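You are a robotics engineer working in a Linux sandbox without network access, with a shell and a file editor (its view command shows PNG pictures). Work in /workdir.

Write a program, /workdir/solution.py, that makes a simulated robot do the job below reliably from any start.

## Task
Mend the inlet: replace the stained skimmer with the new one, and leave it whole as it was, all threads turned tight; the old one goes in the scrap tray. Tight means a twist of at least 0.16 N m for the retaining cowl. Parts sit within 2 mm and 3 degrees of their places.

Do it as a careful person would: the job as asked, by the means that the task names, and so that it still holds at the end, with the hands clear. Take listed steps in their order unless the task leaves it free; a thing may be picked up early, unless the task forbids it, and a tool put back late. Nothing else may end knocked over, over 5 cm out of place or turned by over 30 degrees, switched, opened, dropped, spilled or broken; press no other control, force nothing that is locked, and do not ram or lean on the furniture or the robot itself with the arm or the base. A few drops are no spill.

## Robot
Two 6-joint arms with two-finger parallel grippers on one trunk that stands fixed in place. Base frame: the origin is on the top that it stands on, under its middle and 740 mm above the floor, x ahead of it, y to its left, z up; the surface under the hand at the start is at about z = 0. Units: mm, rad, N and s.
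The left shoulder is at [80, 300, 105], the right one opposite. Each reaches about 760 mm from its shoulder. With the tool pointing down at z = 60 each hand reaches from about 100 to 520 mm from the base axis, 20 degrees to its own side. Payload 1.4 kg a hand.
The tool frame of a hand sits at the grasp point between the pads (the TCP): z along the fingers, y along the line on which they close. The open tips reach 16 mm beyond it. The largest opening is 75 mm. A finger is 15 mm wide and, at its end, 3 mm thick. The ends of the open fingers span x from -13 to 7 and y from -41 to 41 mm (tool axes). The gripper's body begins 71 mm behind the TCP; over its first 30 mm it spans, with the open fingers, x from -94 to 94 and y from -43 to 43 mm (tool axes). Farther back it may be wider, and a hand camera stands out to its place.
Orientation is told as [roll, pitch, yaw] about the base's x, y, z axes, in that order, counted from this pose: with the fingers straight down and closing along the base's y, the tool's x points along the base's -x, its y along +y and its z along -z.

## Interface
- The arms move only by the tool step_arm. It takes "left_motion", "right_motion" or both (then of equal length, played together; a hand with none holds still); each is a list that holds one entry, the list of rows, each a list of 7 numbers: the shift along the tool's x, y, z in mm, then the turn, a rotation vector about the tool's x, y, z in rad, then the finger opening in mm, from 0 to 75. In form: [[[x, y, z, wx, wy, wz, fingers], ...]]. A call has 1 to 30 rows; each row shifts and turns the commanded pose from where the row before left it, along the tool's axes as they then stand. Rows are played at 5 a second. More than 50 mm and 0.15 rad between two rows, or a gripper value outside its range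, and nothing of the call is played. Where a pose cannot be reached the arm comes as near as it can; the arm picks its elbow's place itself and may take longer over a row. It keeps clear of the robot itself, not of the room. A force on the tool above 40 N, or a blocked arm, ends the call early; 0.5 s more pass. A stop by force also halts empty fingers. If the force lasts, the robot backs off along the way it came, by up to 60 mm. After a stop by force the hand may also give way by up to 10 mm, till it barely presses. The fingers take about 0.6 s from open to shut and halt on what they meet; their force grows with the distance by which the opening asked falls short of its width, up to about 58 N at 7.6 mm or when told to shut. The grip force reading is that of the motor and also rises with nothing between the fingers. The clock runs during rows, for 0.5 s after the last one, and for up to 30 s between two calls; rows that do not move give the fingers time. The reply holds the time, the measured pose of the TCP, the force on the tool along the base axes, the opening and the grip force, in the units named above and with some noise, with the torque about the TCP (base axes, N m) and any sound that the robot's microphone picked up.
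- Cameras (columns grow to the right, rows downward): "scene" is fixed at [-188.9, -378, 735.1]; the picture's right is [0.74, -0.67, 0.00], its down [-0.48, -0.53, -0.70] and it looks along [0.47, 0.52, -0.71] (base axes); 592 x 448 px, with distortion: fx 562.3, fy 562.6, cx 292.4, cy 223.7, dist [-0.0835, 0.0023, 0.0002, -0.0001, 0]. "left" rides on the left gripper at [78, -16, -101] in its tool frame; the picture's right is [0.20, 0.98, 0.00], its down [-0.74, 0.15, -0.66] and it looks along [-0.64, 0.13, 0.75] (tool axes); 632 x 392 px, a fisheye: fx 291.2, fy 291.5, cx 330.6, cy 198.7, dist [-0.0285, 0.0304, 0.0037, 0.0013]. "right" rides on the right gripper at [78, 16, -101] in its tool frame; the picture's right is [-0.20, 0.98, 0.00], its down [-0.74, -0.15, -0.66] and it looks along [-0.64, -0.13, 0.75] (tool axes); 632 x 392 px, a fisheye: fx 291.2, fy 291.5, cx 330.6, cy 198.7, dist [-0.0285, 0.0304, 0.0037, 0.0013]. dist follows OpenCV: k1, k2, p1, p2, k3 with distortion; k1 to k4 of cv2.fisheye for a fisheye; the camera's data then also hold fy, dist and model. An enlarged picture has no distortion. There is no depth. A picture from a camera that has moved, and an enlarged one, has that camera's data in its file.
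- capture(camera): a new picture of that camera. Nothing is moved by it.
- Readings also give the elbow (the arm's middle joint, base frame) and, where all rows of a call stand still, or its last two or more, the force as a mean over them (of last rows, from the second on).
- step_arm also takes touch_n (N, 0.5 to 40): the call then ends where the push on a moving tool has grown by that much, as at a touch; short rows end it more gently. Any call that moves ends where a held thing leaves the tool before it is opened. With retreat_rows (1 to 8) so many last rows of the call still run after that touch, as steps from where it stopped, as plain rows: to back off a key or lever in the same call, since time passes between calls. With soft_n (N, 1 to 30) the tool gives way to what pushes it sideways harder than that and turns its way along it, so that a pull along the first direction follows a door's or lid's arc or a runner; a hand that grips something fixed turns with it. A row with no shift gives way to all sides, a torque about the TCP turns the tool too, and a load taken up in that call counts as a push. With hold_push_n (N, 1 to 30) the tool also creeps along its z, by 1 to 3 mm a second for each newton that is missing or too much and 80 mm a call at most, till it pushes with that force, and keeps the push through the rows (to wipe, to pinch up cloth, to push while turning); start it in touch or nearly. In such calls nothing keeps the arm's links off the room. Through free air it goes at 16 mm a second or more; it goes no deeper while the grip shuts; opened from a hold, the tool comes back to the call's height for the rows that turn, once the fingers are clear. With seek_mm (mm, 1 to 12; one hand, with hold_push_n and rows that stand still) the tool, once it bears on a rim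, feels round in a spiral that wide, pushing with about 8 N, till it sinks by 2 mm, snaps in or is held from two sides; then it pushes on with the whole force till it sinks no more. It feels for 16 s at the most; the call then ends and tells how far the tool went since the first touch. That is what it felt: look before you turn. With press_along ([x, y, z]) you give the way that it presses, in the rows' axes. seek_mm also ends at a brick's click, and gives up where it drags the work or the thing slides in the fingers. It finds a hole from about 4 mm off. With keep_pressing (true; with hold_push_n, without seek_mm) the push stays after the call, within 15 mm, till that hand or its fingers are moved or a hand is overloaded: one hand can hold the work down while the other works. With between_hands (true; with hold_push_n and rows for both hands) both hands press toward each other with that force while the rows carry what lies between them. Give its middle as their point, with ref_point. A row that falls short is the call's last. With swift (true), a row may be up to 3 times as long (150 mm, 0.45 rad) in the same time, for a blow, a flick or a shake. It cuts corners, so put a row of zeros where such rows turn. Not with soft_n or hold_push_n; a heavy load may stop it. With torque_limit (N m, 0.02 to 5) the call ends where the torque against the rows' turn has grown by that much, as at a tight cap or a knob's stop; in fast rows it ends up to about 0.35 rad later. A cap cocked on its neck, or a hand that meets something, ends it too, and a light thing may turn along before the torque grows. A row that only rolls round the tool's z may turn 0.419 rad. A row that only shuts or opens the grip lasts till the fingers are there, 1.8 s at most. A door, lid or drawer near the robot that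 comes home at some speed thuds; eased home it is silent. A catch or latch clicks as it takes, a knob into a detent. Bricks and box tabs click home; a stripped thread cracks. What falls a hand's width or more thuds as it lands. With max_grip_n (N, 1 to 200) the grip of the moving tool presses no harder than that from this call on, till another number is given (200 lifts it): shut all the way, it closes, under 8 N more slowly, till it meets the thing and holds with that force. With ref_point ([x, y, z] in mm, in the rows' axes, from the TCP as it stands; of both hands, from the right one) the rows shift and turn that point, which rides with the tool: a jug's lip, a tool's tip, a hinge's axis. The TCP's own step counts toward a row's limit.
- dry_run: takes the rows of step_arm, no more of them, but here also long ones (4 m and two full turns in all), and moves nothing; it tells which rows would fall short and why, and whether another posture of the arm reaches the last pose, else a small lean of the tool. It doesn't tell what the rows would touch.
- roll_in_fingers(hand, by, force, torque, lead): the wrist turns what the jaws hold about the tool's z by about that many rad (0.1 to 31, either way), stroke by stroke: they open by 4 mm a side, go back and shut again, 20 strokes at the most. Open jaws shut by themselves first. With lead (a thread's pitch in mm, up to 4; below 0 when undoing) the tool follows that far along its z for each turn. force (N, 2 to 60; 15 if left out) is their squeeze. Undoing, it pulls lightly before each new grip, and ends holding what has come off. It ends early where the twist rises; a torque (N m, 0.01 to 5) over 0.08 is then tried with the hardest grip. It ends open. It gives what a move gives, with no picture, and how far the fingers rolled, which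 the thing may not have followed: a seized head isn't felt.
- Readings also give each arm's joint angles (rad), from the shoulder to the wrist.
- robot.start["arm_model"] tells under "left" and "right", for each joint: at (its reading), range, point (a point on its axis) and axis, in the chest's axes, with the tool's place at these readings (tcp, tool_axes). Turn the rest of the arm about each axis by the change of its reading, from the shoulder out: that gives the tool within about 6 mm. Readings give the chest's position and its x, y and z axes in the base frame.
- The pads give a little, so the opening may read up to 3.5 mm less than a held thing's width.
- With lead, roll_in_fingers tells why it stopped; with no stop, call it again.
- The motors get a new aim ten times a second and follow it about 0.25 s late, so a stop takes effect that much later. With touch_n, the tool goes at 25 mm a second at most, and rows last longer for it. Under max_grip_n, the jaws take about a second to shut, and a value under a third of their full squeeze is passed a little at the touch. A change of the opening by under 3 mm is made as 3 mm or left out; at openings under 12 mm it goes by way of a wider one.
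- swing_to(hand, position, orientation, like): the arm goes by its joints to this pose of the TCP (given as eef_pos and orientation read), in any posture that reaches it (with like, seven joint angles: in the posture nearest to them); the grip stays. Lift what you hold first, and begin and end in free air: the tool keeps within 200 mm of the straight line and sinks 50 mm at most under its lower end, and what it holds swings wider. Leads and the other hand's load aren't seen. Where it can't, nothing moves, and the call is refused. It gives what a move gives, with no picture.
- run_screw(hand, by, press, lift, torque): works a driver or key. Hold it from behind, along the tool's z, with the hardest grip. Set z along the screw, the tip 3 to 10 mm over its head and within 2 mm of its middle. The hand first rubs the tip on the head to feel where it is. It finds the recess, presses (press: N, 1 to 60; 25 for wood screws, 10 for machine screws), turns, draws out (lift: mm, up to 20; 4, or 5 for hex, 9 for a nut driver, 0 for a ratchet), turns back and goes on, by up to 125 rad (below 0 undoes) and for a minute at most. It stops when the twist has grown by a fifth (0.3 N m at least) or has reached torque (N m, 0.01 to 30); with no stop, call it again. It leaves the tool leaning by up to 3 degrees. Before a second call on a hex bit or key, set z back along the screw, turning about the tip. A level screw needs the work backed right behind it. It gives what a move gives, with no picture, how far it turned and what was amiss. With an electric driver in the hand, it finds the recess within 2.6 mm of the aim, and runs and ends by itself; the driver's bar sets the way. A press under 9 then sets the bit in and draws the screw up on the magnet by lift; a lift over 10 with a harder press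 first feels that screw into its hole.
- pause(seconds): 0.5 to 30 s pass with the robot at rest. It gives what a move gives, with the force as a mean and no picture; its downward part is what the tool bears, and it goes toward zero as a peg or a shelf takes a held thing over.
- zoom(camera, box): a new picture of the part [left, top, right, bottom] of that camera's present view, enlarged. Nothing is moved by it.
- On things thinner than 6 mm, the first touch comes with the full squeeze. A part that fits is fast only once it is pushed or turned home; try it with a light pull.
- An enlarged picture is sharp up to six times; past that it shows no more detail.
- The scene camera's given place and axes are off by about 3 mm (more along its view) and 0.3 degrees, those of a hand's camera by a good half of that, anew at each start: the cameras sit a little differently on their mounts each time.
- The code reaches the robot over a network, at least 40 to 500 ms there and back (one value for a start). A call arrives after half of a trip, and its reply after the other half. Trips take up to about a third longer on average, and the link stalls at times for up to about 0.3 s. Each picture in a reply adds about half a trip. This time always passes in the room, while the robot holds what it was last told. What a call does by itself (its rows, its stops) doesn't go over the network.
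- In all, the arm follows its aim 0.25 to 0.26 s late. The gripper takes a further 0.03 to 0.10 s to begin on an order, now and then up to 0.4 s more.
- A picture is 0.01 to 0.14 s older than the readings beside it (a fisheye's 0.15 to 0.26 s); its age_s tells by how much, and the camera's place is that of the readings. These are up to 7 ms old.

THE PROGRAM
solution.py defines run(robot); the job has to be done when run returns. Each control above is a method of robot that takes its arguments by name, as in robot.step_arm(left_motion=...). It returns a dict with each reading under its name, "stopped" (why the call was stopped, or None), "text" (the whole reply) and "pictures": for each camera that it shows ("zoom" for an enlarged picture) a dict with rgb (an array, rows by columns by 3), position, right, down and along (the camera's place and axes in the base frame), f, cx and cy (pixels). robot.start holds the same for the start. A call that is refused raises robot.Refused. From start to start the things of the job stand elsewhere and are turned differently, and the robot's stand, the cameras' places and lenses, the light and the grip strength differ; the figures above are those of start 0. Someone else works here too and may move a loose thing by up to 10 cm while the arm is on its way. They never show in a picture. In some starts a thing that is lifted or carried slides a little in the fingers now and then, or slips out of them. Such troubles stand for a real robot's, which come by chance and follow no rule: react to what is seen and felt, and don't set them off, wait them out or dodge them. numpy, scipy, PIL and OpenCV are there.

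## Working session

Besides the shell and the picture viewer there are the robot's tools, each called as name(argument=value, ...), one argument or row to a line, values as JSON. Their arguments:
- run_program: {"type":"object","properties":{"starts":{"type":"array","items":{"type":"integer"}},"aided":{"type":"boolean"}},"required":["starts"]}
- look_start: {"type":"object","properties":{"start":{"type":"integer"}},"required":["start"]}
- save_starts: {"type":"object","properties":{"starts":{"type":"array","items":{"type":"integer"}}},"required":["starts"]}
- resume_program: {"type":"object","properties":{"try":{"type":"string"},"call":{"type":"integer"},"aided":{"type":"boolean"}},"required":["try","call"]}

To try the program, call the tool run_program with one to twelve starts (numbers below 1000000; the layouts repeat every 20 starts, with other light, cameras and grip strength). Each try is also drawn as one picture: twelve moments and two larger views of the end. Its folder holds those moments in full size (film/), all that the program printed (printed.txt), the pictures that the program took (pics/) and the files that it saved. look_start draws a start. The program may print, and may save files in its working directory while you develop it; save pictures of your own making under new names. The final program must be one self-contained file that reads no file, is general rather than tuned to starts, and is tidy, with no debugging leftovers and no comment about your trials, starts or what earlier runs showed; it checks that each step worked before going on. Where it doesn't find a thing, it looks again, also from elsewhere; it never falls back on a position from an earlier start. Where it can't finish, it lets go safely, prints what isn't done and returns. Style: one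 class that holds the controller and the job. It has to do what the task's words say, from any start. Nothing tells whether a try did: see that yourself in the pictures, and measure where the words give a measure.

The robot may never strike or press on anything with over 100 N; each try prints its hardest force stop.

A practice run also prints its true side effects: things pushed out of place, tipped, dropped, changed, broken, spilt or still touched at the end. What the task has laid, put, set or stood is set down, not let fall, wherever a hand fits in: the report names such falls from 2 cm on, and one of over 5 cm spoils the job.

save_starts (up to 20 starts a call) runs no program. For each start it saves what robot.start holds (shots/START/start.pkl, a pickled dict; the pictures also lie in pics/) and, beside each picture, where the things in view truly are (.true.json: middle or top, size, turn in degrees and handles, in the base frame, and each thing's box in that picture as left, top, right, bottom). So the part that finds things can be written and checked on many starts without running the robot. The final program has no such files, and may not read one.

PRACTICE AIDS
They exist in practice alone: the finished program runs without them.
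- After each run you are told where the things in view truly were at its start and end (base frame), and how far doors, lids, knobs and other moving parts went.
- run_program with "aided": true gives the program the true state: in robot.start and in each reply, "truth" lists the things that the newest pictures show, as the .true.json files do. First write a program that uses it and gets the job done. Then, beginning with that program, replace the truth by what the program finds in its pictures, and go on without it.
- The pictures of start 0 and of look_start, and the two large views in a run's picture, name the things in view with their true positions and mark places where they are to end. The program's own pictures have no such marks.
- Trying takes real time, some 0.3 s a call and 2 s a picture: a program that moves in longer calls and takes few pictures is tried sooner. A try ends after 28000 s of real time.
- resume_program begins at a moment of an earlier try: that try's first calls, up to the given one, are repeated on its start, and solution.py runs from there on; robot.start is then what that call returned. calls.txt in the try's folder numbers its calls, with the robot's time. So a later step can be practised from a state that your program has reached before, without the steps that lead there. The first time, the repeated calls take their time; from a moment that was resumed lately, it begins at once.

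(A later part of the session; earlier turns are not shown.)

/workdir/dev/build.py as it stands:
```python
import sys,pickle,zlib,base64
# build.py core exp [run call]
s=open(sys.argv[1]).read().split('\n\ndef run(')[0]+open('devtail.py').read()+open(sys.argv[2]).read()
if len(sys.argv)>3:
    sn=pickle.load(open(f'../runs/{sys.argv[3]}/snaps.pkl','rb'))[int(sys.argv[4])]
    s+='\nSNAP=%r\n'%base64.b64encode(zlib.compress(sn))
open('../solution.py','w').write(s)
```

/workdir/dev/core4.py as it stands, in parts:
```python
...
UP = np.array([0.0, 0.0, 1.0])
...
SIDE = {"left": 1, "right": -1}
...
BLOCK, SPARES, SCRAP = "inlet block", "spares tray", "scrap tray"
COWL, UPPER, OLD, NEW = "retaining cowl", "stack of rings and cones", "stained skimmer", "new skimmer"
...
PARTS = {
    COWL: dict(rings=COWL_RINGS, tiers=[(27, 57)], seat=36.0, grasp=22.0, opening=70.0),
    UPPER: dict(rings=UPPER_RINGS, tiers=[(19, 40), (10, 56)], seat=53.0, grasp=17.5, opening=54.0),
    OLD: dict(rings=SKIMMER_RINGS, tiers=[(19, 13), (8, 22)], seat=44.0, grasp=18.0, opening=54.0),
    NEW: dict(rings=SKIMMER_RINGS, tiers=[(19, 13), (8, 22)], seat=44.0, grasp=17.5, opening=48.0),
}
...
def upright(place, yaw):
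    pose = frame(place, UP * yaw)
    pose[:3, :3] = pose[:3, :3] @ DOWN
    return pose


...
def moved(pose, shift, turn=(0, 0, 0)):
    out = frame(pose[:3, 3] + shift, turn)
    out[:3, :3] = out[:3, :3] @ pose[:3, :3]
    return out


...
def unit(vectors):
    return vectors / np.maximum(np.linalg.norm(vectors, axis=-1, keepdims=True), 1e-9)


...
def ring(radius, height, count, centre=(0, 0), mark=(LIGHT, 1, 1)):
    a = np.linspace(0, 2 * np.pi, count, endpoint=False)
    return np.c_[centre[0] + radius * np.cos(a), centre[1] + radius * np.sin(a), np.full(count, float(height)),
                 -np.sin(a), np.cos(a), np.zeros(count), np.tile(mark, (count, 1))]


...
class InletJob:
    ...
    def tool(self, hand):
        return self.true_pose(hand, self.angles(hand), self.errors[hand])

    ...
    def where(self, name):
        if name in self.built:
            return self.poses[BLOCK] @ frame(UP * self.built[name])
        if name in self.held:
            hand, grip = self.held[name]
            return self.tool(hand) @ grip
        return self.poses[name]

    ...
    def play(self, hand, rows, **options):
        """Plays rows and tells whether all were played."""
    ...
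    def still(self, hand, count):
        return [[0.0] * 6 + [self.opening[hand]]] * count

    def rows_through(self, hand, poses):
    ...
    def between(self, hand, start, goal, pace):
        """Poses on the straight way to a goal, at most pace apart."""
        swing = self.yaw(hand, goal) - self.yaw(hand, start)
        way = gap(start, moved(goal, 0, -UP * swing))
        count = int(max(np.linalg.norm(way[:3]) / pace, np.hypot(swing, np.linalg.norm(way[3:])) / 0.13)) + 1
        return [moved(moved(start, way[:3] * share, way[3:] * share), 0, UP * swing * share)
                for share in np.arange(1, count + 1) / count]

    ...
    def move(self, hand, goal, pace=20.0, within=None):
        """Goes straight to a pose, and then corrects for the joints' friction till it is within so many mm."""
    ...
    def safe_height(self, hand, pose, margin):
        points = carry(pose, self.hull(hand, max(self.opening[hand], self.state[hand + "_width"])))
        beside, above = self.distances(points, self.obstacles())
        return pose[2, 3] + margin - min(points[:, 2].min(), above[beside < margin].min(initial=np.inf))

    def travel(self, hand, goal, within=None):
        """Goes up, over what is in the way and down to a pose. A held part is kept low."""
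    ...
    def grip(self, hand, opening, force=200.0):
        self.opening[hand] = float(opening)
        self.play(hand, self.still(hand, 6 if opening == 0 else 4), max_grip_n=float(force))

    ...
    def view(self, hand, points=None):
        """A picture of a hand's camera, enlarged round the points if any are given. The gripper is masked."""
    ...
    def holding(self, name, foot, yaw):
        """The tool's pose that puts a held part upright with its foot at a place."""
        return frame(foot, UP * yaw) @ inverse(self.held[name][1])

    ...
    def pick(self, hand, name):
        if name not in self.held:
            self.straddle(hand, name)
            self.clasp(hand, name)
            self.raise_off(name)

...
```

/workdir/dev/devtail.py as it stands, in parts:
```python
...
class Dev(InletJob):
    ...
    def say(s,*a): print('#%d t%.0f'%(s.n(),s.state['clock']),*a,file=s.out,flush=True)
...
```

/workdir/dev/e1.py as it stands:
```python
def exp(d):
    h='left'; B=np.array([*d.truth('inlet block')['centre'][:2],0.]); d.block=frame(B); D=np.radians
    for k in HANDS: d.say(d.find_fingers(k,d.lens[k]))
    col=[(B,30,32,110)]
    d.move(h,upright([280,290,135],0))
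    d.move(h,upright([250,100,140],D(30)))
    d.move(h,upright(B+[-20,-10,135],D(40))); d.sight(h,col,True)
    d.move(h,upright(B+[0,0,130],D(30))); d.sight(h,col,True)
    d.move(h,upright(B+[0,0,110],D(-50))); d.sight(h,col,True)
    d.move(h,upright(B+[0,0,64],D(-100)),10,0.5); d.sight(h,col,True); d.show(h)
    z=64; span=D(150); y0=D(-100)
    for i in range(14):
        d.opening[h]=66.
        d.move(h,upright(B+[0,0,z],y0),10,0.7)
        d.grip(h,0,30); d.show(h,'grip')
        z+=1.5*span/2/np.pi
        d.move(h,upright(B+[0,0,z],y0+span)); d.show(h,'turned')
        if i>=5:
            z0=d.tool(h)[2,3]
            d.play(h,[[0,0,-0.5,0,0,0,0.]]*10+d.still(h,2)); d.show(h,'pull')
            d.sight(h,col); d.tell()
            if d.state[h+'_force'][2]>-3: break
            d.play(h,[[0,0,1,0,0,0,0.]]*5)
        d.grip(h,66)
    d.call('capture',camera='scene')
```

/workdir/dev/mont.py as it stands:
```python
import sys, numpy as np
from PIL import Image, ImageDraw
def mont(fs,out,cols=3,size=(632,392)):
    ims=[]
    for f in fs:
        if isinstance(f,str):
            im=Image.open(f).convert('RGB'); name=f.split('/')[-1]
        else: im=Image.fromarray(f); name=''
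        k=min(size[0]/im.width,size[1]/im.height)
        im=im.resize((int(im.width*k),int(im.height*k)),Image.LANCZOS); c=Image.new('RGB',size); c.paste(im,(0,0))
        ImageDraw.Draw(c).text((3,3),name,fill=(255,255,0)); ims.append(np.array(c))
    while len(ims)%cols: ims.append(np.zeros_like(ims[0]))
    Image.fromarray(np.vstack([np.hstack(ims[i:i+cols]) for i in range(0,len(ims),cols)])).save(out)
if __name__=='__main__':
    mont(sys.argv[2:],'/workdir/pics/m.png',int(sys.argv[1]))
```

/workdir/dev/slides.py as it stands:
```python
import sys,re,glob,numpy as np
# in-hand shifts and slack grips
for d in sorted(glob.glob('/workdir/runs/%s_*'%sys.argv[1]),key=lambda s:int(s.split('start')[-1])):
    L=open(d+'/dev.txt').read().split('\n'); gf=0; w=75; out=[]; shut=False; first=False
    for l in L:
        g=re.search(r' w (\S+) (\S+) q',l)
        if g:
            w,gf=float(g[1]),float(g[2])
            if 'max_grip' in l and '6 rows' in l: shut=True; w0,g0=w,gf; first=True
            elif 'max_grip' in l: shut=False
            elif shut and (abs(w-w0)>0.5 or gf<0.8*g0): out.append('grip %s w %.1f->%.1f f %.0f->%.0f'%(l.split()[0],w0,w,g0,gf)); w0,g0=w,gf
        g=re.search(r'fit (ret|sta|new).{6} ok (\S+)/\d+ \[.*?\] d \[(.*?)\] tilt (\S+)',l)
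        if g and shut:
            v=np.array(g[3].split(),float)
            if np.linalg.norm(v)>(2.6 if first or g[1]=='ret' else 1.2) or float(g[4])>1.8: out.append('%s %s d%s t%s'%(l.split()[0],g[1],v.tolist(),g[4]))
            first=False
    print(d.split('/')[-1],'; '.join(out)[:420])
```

```bash
cd /workdir/dev; python3 slides.py 020 | cut -c1-200 | head -40; python3 -c "
import mont,glob
f=sorted(glob.glob('../runs/020_start57/s0*.jpg'))
print([x[-8:-4] for x in f if 225<int(x[-8:-4])<275])
R='../runs/020_start57/'
"; awk -F'[# ]' '$2>=228 && $2<=268' ../runs/020_start57/dev.txt | grep fit | cut -c1-140
```

```text
020_start22 #82 ret d[0.7, 0.8, 5.0] t0.4; #243 ret d[0.2, 0.3, -2.9] t1.2
020_start31 #84 ret d[-0.6, 1.5, 4.8] t0.3
020_start34 #88 ret d[0.8, 1.3, 4.9] t0.1
020_start40 #83 ret d[0.6, 0.1, 4.9] t0.5; grip #343 w 53.0->52.4 f 58->55
020_start41 #85 ret d[0.8, -0.1, 4.8] t0.4
020_start42 #87 ret d[-1.9, -0.3, 6.2] t0.9
020_start45 #84 ret d[0.7, 0.9, 4.1] t0.4; #250 ret d[-0.2, 0.1, -4.3] t0.6
020_start46 #85 ret d[-0.5, 0.2, 5.3] t0.6; #153 sta d[1.5, 0.1, 0.1] t2.6; grip #215 w 37.2->36.2 f 52->52
020_start53 #84 ret d[0.4, 0.5, 3.6] t0.5; grip #141 w 37.0->0.0 f 60->46; grip #142 w 0.0->54.1 f 46->0; grip #144 w 54.1->54.1 f 0->0; grip #146 w 54.1->75.0 f 0->0; #153 sta d[-0.4, -0.2, 3.0] t30.
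020_start57 #83 ret d[0.6, 0.2, 4.2] t0.4; grip #246 w 53.0->0.0 f 57->44; grip #247 w 0.0->69.9 f 44->0; #249 ret d[-12.4, 0.9, 0.0] t0.4
020_start58 #91 ret d[0.0, 0.5, 6.3] t0.1; #276 ret d[-0.0, 0.3, -2.6] t0.8
020_start59 grip #38 w 53.0->52.4 f 58->55; #81 ret d[-0.1, 0.6, 4.2] t0.3
['0228', '0229', '0231', '0232', '0236', '0238', '0240', '0244', '0249', '0254', '0256', '0258', '0261', '0264', '0265', '0267', '0268', '0271', '0272']
#228 t423   fit inlet blo ok 0.97/88 [287.4  92.3  -0.4] d [ 0.4  0.2 -0.9] tilt 0.1 yaw -0.8
#229 t423   fit stack of  ok 0.82/126 [286.7  92.4  52.7] d [-0.1  0.1  0.1] tilt 0.2 yaw -32.4
#231 t426   fit inlet blo ok 0.80/90 [288.1  92.6   0.1] d [0.8 0.3 0.5] tilt 0.2 yaw -0.8
#232 t426   fit stack of  ok 0.79/138 [287.4  92.8  52.7] d [-0.7  0.1 -0.4] tilt 0.4 yaw -0.8
#236 t435   fit retaining ok 0.88/99 [164.4 110.6  -0.1] d [ 0.1  0.7 -0.4] tilt 0.4 yaw -0.9
#238 t439   fit retaining ok 0.90/98 [165.  110.5  -0.1] d [ 0.6 -0.1  0. ] tilt 0.3 yaw -0.9
#240 t441   fit retaining ok 0.93/99 [165.1 110.6  -0. ] d [0.1 0.  0.1] tilt 0.3 yaw -0.9
#244 t447   fit retaining ok 0.97/84 [166.  111.    5.6] d [-0.2  0.8  0.1] tilt 0.3 yaw -1.4
#249 t455   fit retaining ok 0.77/85 [191.5 107.3   0. ] d [-12.4   0.9   0. ] tilt 0.4 yaw 0.0
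#254 t465   fit retaining ok 0.71/80 [192.4 108.4   1. ] d [0.9 1.1 1. ] tilt 0.4 yaw 0.0
#256 t469   fit retaining ok 0.80/87 [192.1 107.8   0.8] d [-0.3 -0.7 -0.1] tilt 0.3 yaw 0.0
#258 t471   fit retaining ok 0.79/81 [192.1 107.7   0.7] d [ 0.  -0.1 -0.2] tilt 0.5 yaw 0.0
#261 t476   fit retaining ok 0.96/82 [192.4 106.5   5.5] d [-0.7 -0.8 -0.2] tilt 0.9 yaw -135.7
#264 t484   fit inlet blo ok 0.99/91 [288.4  93.3   0.1] d [0.2 0.6 0. ] tilt 0.1 yaw -0.7
#265 t484   fit retaining ok 0.86/72 [287.5  92.7 116.8] d [-0.1  0.1 -0.1] tilt 0.4 yaw 55.9
#267 t487   fit inlet blo ok 0.99/91 [288.4  93.3  -0.1] d [ 0.   0.1 -0.2] tilt 0.0 yaw -0.7
#268 t487   fit retaining ok 0.89/74 [287.9  93.9 113.6] d [ 0. -0. -0.] tilt 0.3 yaw 56.4
```

```bash
cd /workdir/dev; grep -n "> seat\|> set_down\|> raise_off\|> put_aside\|> fit_part\|> scrap\|> screw" ../runs/020_start40/dev.txt | cut -c1-120; ls ../runs/020_start40 | grep -v jpg; cat off.py | head -60
```

```text
125:#84 t176 > raise_off retaining cowl
135:#93 t187 > put_aside left retaining cowl
138:#93 t187 > set_down retaining cowl [164.61  17.1    0.  ]
148:#102 t205 > put_aside left stack of rings and cones
161:#113 t219 > raise_off stack of rings and cones
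173:#121 t226 > set_down stack of rings and cones [142.97 -71.27   0.  ]
186:#132 t250 > scrap_skimmer right
195:#139 t261 > raise_off stained skimmer
203:#146 t270 > set_down stained skimmer [ 274.94 -159.79    3.98]
218:#159 t290 > fit_part left new skimmer
232:#171 t302 > raise_off new skimmer
238:#176 t307 > seat new skimmer 44.0
257:#194 t330 > fit_part left stack of rings and cones
269:#204 t343 > raise_off stack of rings and cones
275:#208 t346 > seat stack of rings and cones 53.0
299:#231 t374 > screw_cowl left
311:#241 t388 > raise_off retaining cowl
315:#244 t390 > seat retaining cowl 40.5 0.79
calls.txt
dev.txt
film
film.png
log.pkl
pics
printed.txt
snaps.pkl
solution.py
import pickle,sys,numpy as np,cv2,importlib
np.set_printoptions(precision=2,suppress=True,linewidth=200)
def restore(mod,run,n,snaps=None):
    snaps=snaps or pickle.load(open(f'/workdir/runs/{run}/snaps.pkl','rb'))
    j=mod.InletJob.__new__(mod.InletJob); j.__dict__.update(pickle.loads(snaps[n]))
    for p in j.lens.values(): p['rgb']=np.zeros(p['rgb'],np.uint8)
    return j
def pictures(mod,run):
    st,log=pickle.load(open(f'/workdir/runs/{run}/log.pkl','rb')); snaps=pickle.load(open(f'/workdir/runs/{run}/snaps.pkl','rb')); base=min(snaps)
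    for i,(name,k,r) in enumerate(log):
        if name in('zoom','capture'):
            p=list(r['pictures'].values())[0]
            if p['rgb'].ndim<3: p={**p,'rgb':cv2.imdecode(p['rgb'],1)}
            yield base+i+1,name,k['camera'],p,restore(mod,run,base+i,snaps)
def dots(mod,p,pose,curve,inl=None,im=None):
    im=p['rgb'].copy() if im is None else im
    inl=np.ones(len(curve),bool) if inl is None else inl
    for u,i in zip(mod.project(p,mod.carry(pose,curve[:,:3])),inl):
        if np.abs(u).max()<5000: cv2.circle(im,(int(round(u[0]*8)),int(round(u[1]*8))),8,(0,255,0) if i else (255,0,0),-1,cv2.LINE_AA,3)
    return im
```

```bash
cd /workdir/dev; cat > e_drop.py <<'EOF'
NAMES=['white spacer ring','sampling cone','beige insulator ring','gas cone','retaining cowl','new skimmer','stained skimmer']
def shots(d,hand,centre,names):
    d.opening[hand]=75.
    d.move(hand,upright([*d.tool(hand)[:2,3],135],d.yaw(hand,d.tool(hand))))
    seen={}
    for x,y,yaw in ((0,0,0.),(0,60,-1.2),(0,-50,0.8),(30,0,-2.4)):
        place=np.array([max(165,centre[0]+x),centre[1]+y,125.])
        d.travel(hand,upright(place,yaw*SIDE[hand]))
        d.view(hand)
        for t in d.state.get('truth',[]):
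            if 'centre' in t: seen[t['name']]=t
        for n,t in list(seen.items()):
            if any(w in n for w in names):
                d.view(hand,np.array(t['centre'])+ring(45,0,12)[:,:3]); d.say('zoom on',n)
    for n,t in seen.items(): print(t)
def drop(d,name,off,z,names):
    hand=d.held[name][0]; b=d.poses[BLOCK][:3,3]; p=d.where(name)[:3,3]; u=unit((p-b)*[1,1,0])
    foot=b*[1,1,0]+u*off+UP*z
    d.travel(hand,d.holding(name,foot,d.yaw(hand,d.tool(hand))))
    del d.held[name]; d.grip(hand,75.)
    shots(d,hand,foot,names)
EOF
cat e_drop.py > e1.py; echo "def exp(d): drop(d,UPPER,68.,55.,['ring','cone'])" >> e1.py; python3 build.py core4.py e1.py 020_start40 208
```

```text
(no output)
```

resume_program(
  try="020_start40",
  call=208,
  aided=true,
)

```text
start 40: the program ran to its end; ended at 369 s after 27 calls; force stops 0; side effects: none; picture: runs/021_start40/film.png
truly, at the start (base frame, mm): new skimmer middle [265.0, 184.0, 15.0], turned -12.0 degrees; gas cone middle [290.0, -10.0, 95.0], turned -90.0 degrees; retaining cowl middle [290.0, -10.0, 64.0], turned -90.0 degrees; scrap tray top [274.0, -166.0, 4.0], turned -98.0 degrees; yellow duster middle [408.0, 396.0, 17.0], its own corners [[301.0, 466.0, 1.0], [304.0, 364.0, 1.0], [497.0, 387.0, 1.0], [448.0, 505.0, 1.0]], 33% lying open; scrap tray middle [274.0, -166.0, 8.0], turned -98.0 degrees; spares tray middle [260.0, 166.0, 8.0], turned -81.0 degrees; ion inlet leaflet middle [533.0, -14.0, 133.0], turned -107.0 degrees; inlet block middle [290.0, -10.0, 24.0], turned -90.0 degrees
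truly, at the end (base frame, mm): new skimmer middle [290.0, -10.0, 55.0], turned -14.0 degrees; white spacer ring middle [195.0, -30.0, 20.0], turned -109.0 degrees; sampling cone middle [193.0, -38.0, 10.0], turned -108.0 degrees; beige insulator ring middle [94.0, -9.0, 7.0], turned 30.0 degrees; gas cone middle [57.0, -31.0, 11.0], turned -73.0 degrees; retaining cowl middle [166.0, 12.0, 29.0], turned -36.0 degrees; stained skimmer middle [274.0, -167.0, 15.0], turned -88.0 degrees; scrap tray top [274.0, -166.0, 4.0], turned -98.0 degrees; inlet block middle [290.0, -10.0, 24.0], turned -90.0 degrees; scrap tray middle [274.0, -166.0, 8.0], turned -98.0 degrees; spares tray middle [260.0, 166.0, 8.0], turned -81.0 degrees; ion inlet leaflet middle [533.0, -14.0, 133.0], turned -107.0 degrees
{'name': 'new skimmer', 'centre': [290.0, -10.0, 55.0], 'size': [38.0, 38.0, 22.0], 'yaw': -14.0, 'tilt': 0, 'foot_top_z': [44.0, 66.0]}
{'name': 'white spacer ring', 'centre': [195.0, -30.0, 20.0], 'size': [38.0, 38.0, 13.0], 'yaw': -109.0, 'tilt': 146, 'foot_top_z': [2.0, 38.0]}
{'name': 'sampling cone', 'centre': [193.0, -38.0, 10.0], 'size': [38.0, 38.0, 22.0], 'yaw': -108.0, 'tilt': 146, 'foot_top_z': [-12.0, 31.0]}
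{'name': 'beige insulator ring', 'centre': [94.0, -9.0, 7.0], 'size': [38.0, 38.0, 13.0], 'yaw': 30.0, 'tilt': 0, 'foot_top_z': [0.0, 13.0]}
{'name': 'gas cone', 'centre': [57.0, -31.0, 11.0], 'size': [38.0, 38.0, 29.0], 'yaw': -73.0, 'tilt': 128, 'foot_top_z': [-18.0, 41.0]}
{'name': 'retaining cowl', 'centre': [166.0, 12.0, 29.0], 'size': [54.0, 54.0, 57.0], 'yaw': -36.0, 'tilt': 0, 'foot_top_z': [0.0, 57.0]}
{'name': 'stained skimmer', 'centre': [274.0, -167.0, 15.0], 'size': [38.0, 38.0, 22.0], 'yaw': -88.0, 'tilt': 0, 'foot_top_z': [4.0, 26.0]}
{'name': 'inlet block', 'centre': [290.0, -10.0, 24.0], 'size': [100.0, 100.0, 48.0], 'yaw': -90.0, 'tilt': 0, 'foot_top_z': [0.0, 48.0]}
{'name': 'scrap tray', 'centre': [274.0, -166.0, 8.0], 'size': [130.0, 110.0, 16.0], 'yaw': -98.0, 'tilt': 0, 'foot_top_z': [0.0, 16.0]}
{'name': 'spares tray', 'centre': [260.0, 166.0, 8.0], 'size': [130.0, 110.0, 16.0], 'yaw': -81.0, 'tilt': 0, 'foot_top_z': [0.0, 16.0]}
{'name': 'ion inlet leaflet', 'centre': [533.0, -14.0, 133.0], 'size': [420.0, 193.0, 265.0], 'yaw': -107.0, 'tilt': 0, 'foot_top_z': [0.0, 265.0]}
{'name': 'yellow duster', 'centre': [408.0, 396.0, 17.0], 'corners': [[303.0, 356.0, 17.0], [534.0, 325.0, 10.0], [492.0, 492.0, 6.0], [299.0, 466.0, 16.0]], 'top_z': 55.0, 'own_corners': [[301.0, 466.0, 1.0], [304.0, 364.0, 1.0], [497.0, 387.0, 1.0], [448.0, 505.0, 1.0]], 'lies_open': 0.33}
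```

```bash
cd /workdir/dev; ls ../runs/021_start40/pics | head -50; python3 -c "
import mont,glob
f=sorted(glob.glob('../runs/021_start40/pics/*.png'))
print(len(f))
mont.mont(f[-16:],'/workdir/pics/m.png',4,(470,330))
"
```

```text
243_zoom.json
243_zoom.png
248_left.json
248_left.png
249_zoom.json
249_zoom.png
250_zoom.json
250_zoom.png
251_zoom.json
251_zoom.png
252_zoom.json
252_zoom.png
255_left.json
255_left.png
256_zoom.json
256_zoom.png
257_zoom.json
257_zoom.png
258_zoom.json
258_zoom.png
259_zoom.json
259_zoom.png
261_left.json
261_left.png
262_zoom.json
262_zoom.png
263_zoom.json
263_zoom.png
264_zoom.json
264_zoom.png
265_zoom.json
265_zoom.png
267_left.json
267_left.png
268_zoom.json
268_zoom.png
269_zoom.json
269_zoom.png
270_zoom.json
270_zoom.png
271_zoom.json
271_zoom.png
21
```

View /workdir/pics/m.png

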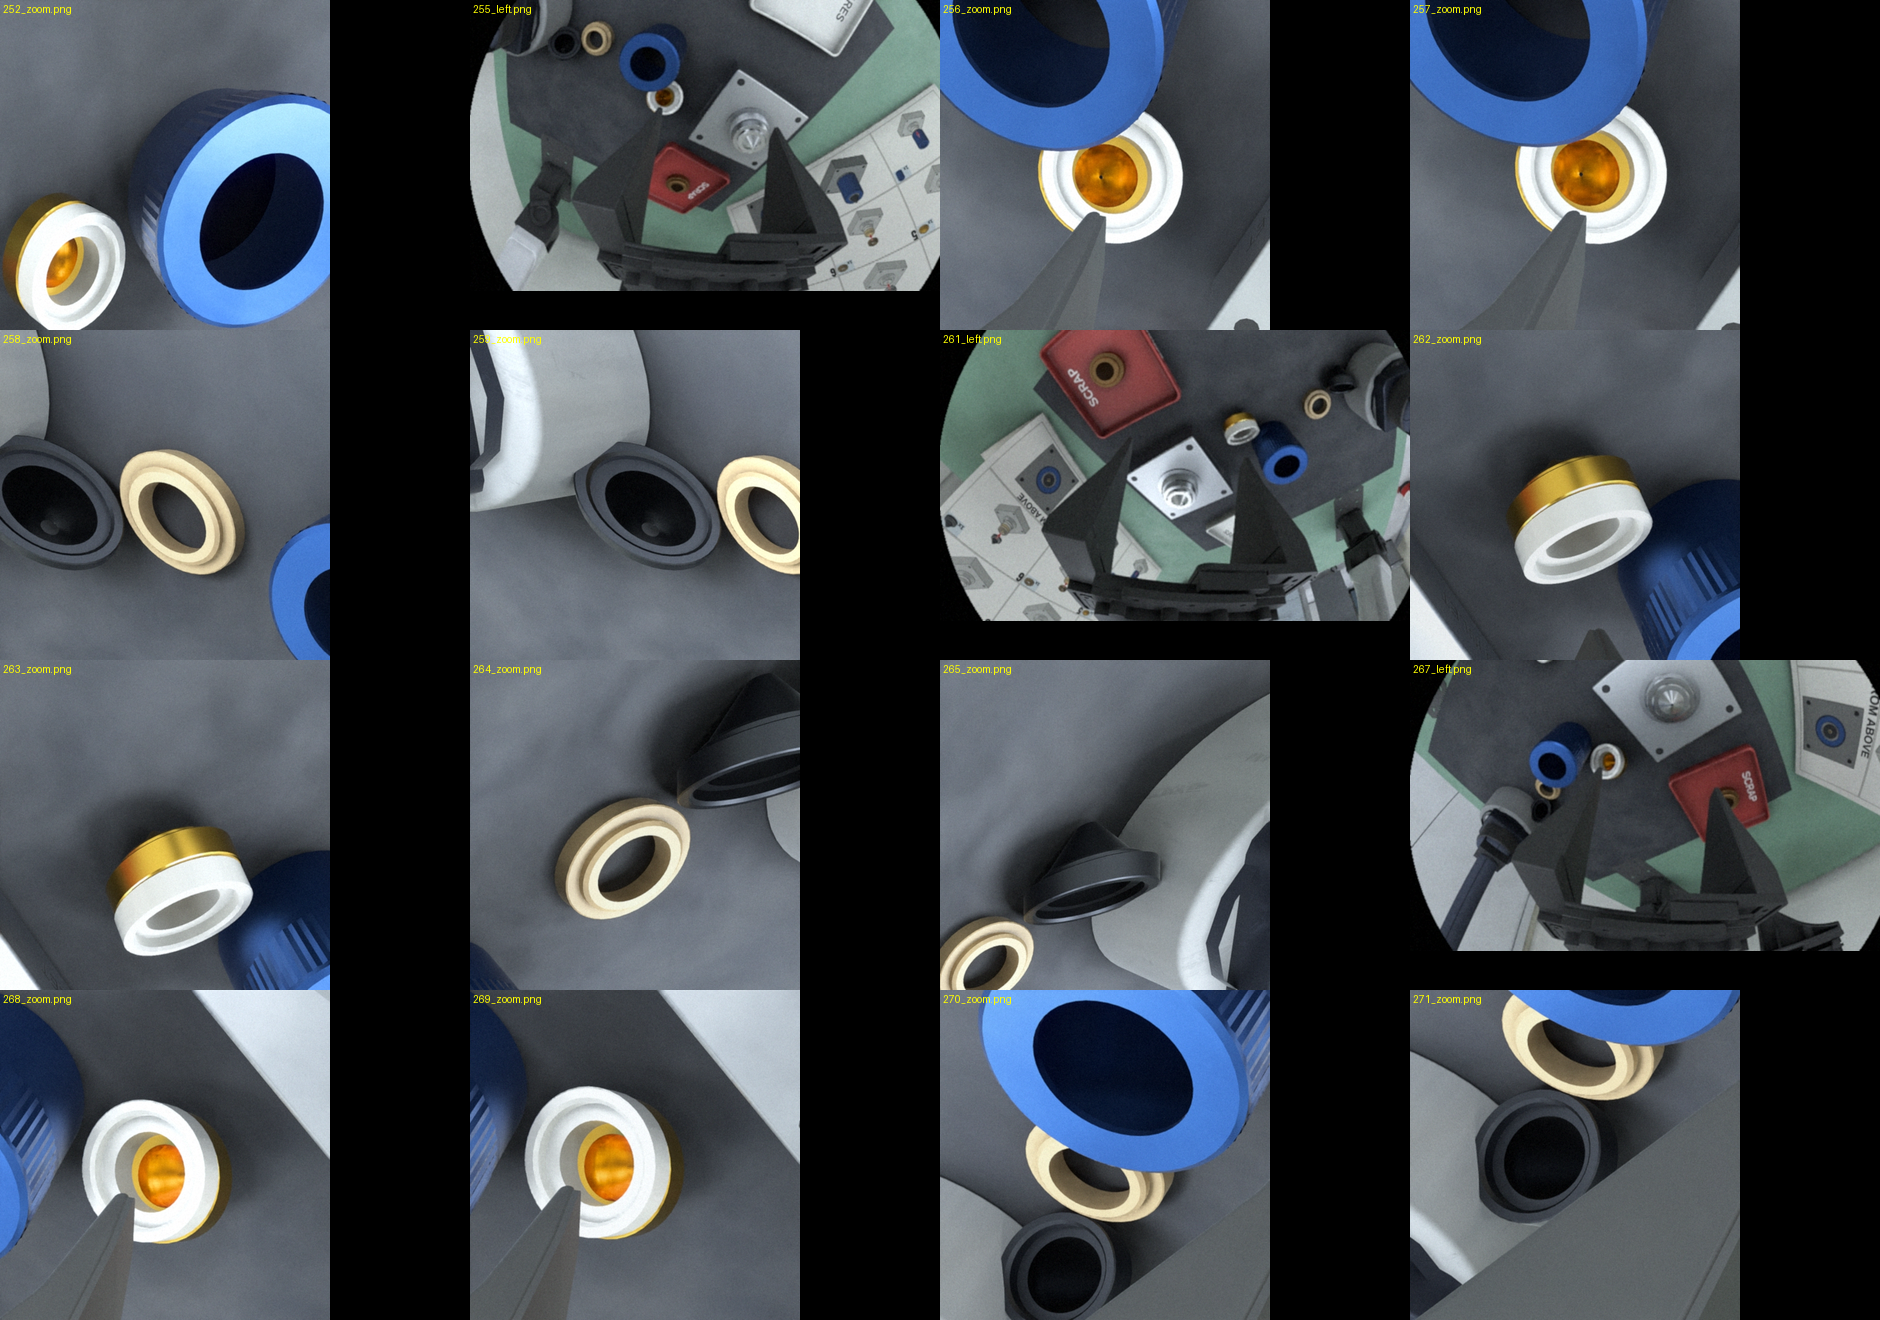

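```bash
cd /workdir/dev; cat >> e_drop.py <<'EOF'
def drop_on_way(d,hand,name,off,names,look=True):
    """carry a part toward the inlet on the usual path and let go where it is off mm from the axis"""
    b=d.poses[BLOCK][:3,3]
    top=max([48]+[l+PARTS[p]['tiers'][-1][1] for p,l in d.built.items()])
    start=d.tool(hand); goal=d.holding(name,b+UP*(top+7),d.yaw(hand,start))
    poses=[start]+d.between(hand,start,goal,10.)
    h=np.array([d.safe_height(hand,p,7.) for p in poses]); h[[0,-1]]=np.maximum(h[[0,-1]],[start[2,3],goal[2,3]])
    h=np.minimum(np.maximum.accumulate(h),np.maximum.accumulate(h[::-1])[::-1]); o=np.arange(len(poses)); h=(h-8*np.abs(o-o[:,None])).max(1)
    poses=[moved(p,UP*(z-p[2,3])) for p,z in zip(poses,h)]
    d.move(hand,poses[0],6.,2.)
    poses=[p for p in poses if np.linalg.norm(p[:2,3]-b[:2])>off-5]
    d.play(hand,d.rows_through(hand,poses[1:])+d.still(hand,1))
    foot=d.where(name)[:3,3]; print('drop',name,'at',foot.round(),'off',np.linalg.norm(foot[:2]-b[:2]).round())
    del d.held[name]; d.grip(hand,75.)
    if look: shots(d,hand,foot,names)
EOF
sed -i "s/    for n,t in seen.items(): print(t)/    for n,t in seen.items():\n        if any(w in n for w in names): print(n,t['centre'],'tilt',t['tilt'],'yaw',t['yaw'])/" e_drop.py
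cat e_drop.py > e1.py; cat >> e1.py <<'EOF'
def exp(d):
    drop_on_way(d,'left',UPPER,25.,['ring','cone'])
    d.pick('left',COWL)
    drop_on_way(d,'left',COWL,65.,['cowl'])
EOF
python3 build.py core4.py e1.py 020_start40 208
```

```text
(no output)
```

resume_program(
  try="020_start40",
  call=208,
  aided=true,
)

```text
start 40: the program ran to its end; ended at 412 s after 56 calls; force stops 0; side effects: none; picture: runs/022_start40/film.png
truly, at the start (base frame, mm): new skimmer middle [265.0, 184.0, 15.0], turned -12.0 degrees; gas cone middle [290.0, -10.0, 95.0], turned -90.0 degrees; retaining cowl middle [290.0, -10.0, 64.0], turned -90.0 degrees; scrap tray top [274.0, -166.0, 4.0], turned -98.0 degrees; yellow duster middle [408.0, 396.0, 17.0], its own corners [[301.0, 466.0, 1.0], [304.0, 364.0, 1.0], [497.0, 387.0, 1.0], [448.0, 505.0, 1.0]], 33% lying open; scrap tray middle [274.0, -166.0, 8.0], turned -98.0 degrees; spares tray middle [260.0, 166.0, 8.0], turned -81.0 degrees; ion inlet leaflet middle [533.0, -14.0, 133.0], turned -107.0 degrees; inlet block middle [290.0, -10.0, 24.0], turned -90.0 degrees
truly, at the end (base frame, mm): new skimmer middle [290.0, -10.0, 55.0], turned -14.0 degrees; white spacer ring middle [218.0, -46.0, 7.0], turned -71.0 degrees; sampling cone middle [189.0, -52.0, 10.0], turned -67.0 degrees; beige insulator ring middle [105.0, -53.0, 7.0], turned -164.0 degrees; gas cone middle [-4.0, -69.0, 11.0], turned 44.0 degrees; retaining cowl middle [171.0, -1.0, 27.0], turned -114.0 degrees; stained skimmer middle [274.0, -167.0, 15.0], turned -88.0 degrees; scrap tray top [274.0, -166.0, 4.0], turned -98.0 degrees; inlet block middle [290.0, -10.0, 24.0], turned -90.0 degrees; scrap tray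 middle [274.0, -166.0, 8.0], turned -98.0 degrees; spares tray middle [260.0, 166.0, 8.0], turned -81.0 degrees; ion inlet leaflet middle [533.0, -14.0, 133.0], turned -107.0 degrees; yellow duster middle [408.0, 396.0, 17.0], its own corners [[301.0, 466.0, 1.0], [304.0, 364.0, 1.0], [497.0, 387.0, 1.0], [448.0, 505.0, 1.0]], 33% lying open
drop stack of rings and cones at [265. -16.  73.] off 26.0
white spacer ring [224.0, -30.0, 19.0] tilt 57 yaw -80.0
sampling cone [190.0, -48.0, 10.0] tilt 146 yaw -67.0
beige insulator ring [105.0, -53.0, 7.0] tilt 180 yaw -164.0
gas cone [-4.0, -69.0, 11.0] tilt 128 yaw 44.0
drop retaining cowl at [222.   7.  48.] off 66.0
retaining cowl [171.0, -1.0, 27.0] tilt 90 yaw -114.0
```

```bash
cd /workdir/dev; python3 -c "
import mont,glob
f=sorted(glob.glob('../runs/022_start40/pics/*.png'))
print([x[-13:-4] for x in f])
z=[x for x in f if 'zoom' in x]
mont.mont(z[1:13]+z[-4:]+[x for x in f if 'left' in x][:2],'/workdir/pics/m.png',6,(330,330))
"
```

```text
['/244_zoom', '/250_left', '/251_zoom', '/252_zoom', '/253_zoom', '/254_zoom', '/256_left', '/257_zoom', '/258_zoom', '/259_zoom', '/260_zoom', '/262_left', '/263_zoom', '/264_zoom', '/266_zoom', '/267_zoom', '/269_left', '/270_zoom', '/271_zoom', '/272_zoom', '/273_zoom', '/276_zoom', '/279_zoom', '/281_zoom', '/286_zoom', '/292_left', '/293_zoom', '/295_left', '/296_zoom', '/299_left', '/300_zoom', '/302_left', '/303_zoom']
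```

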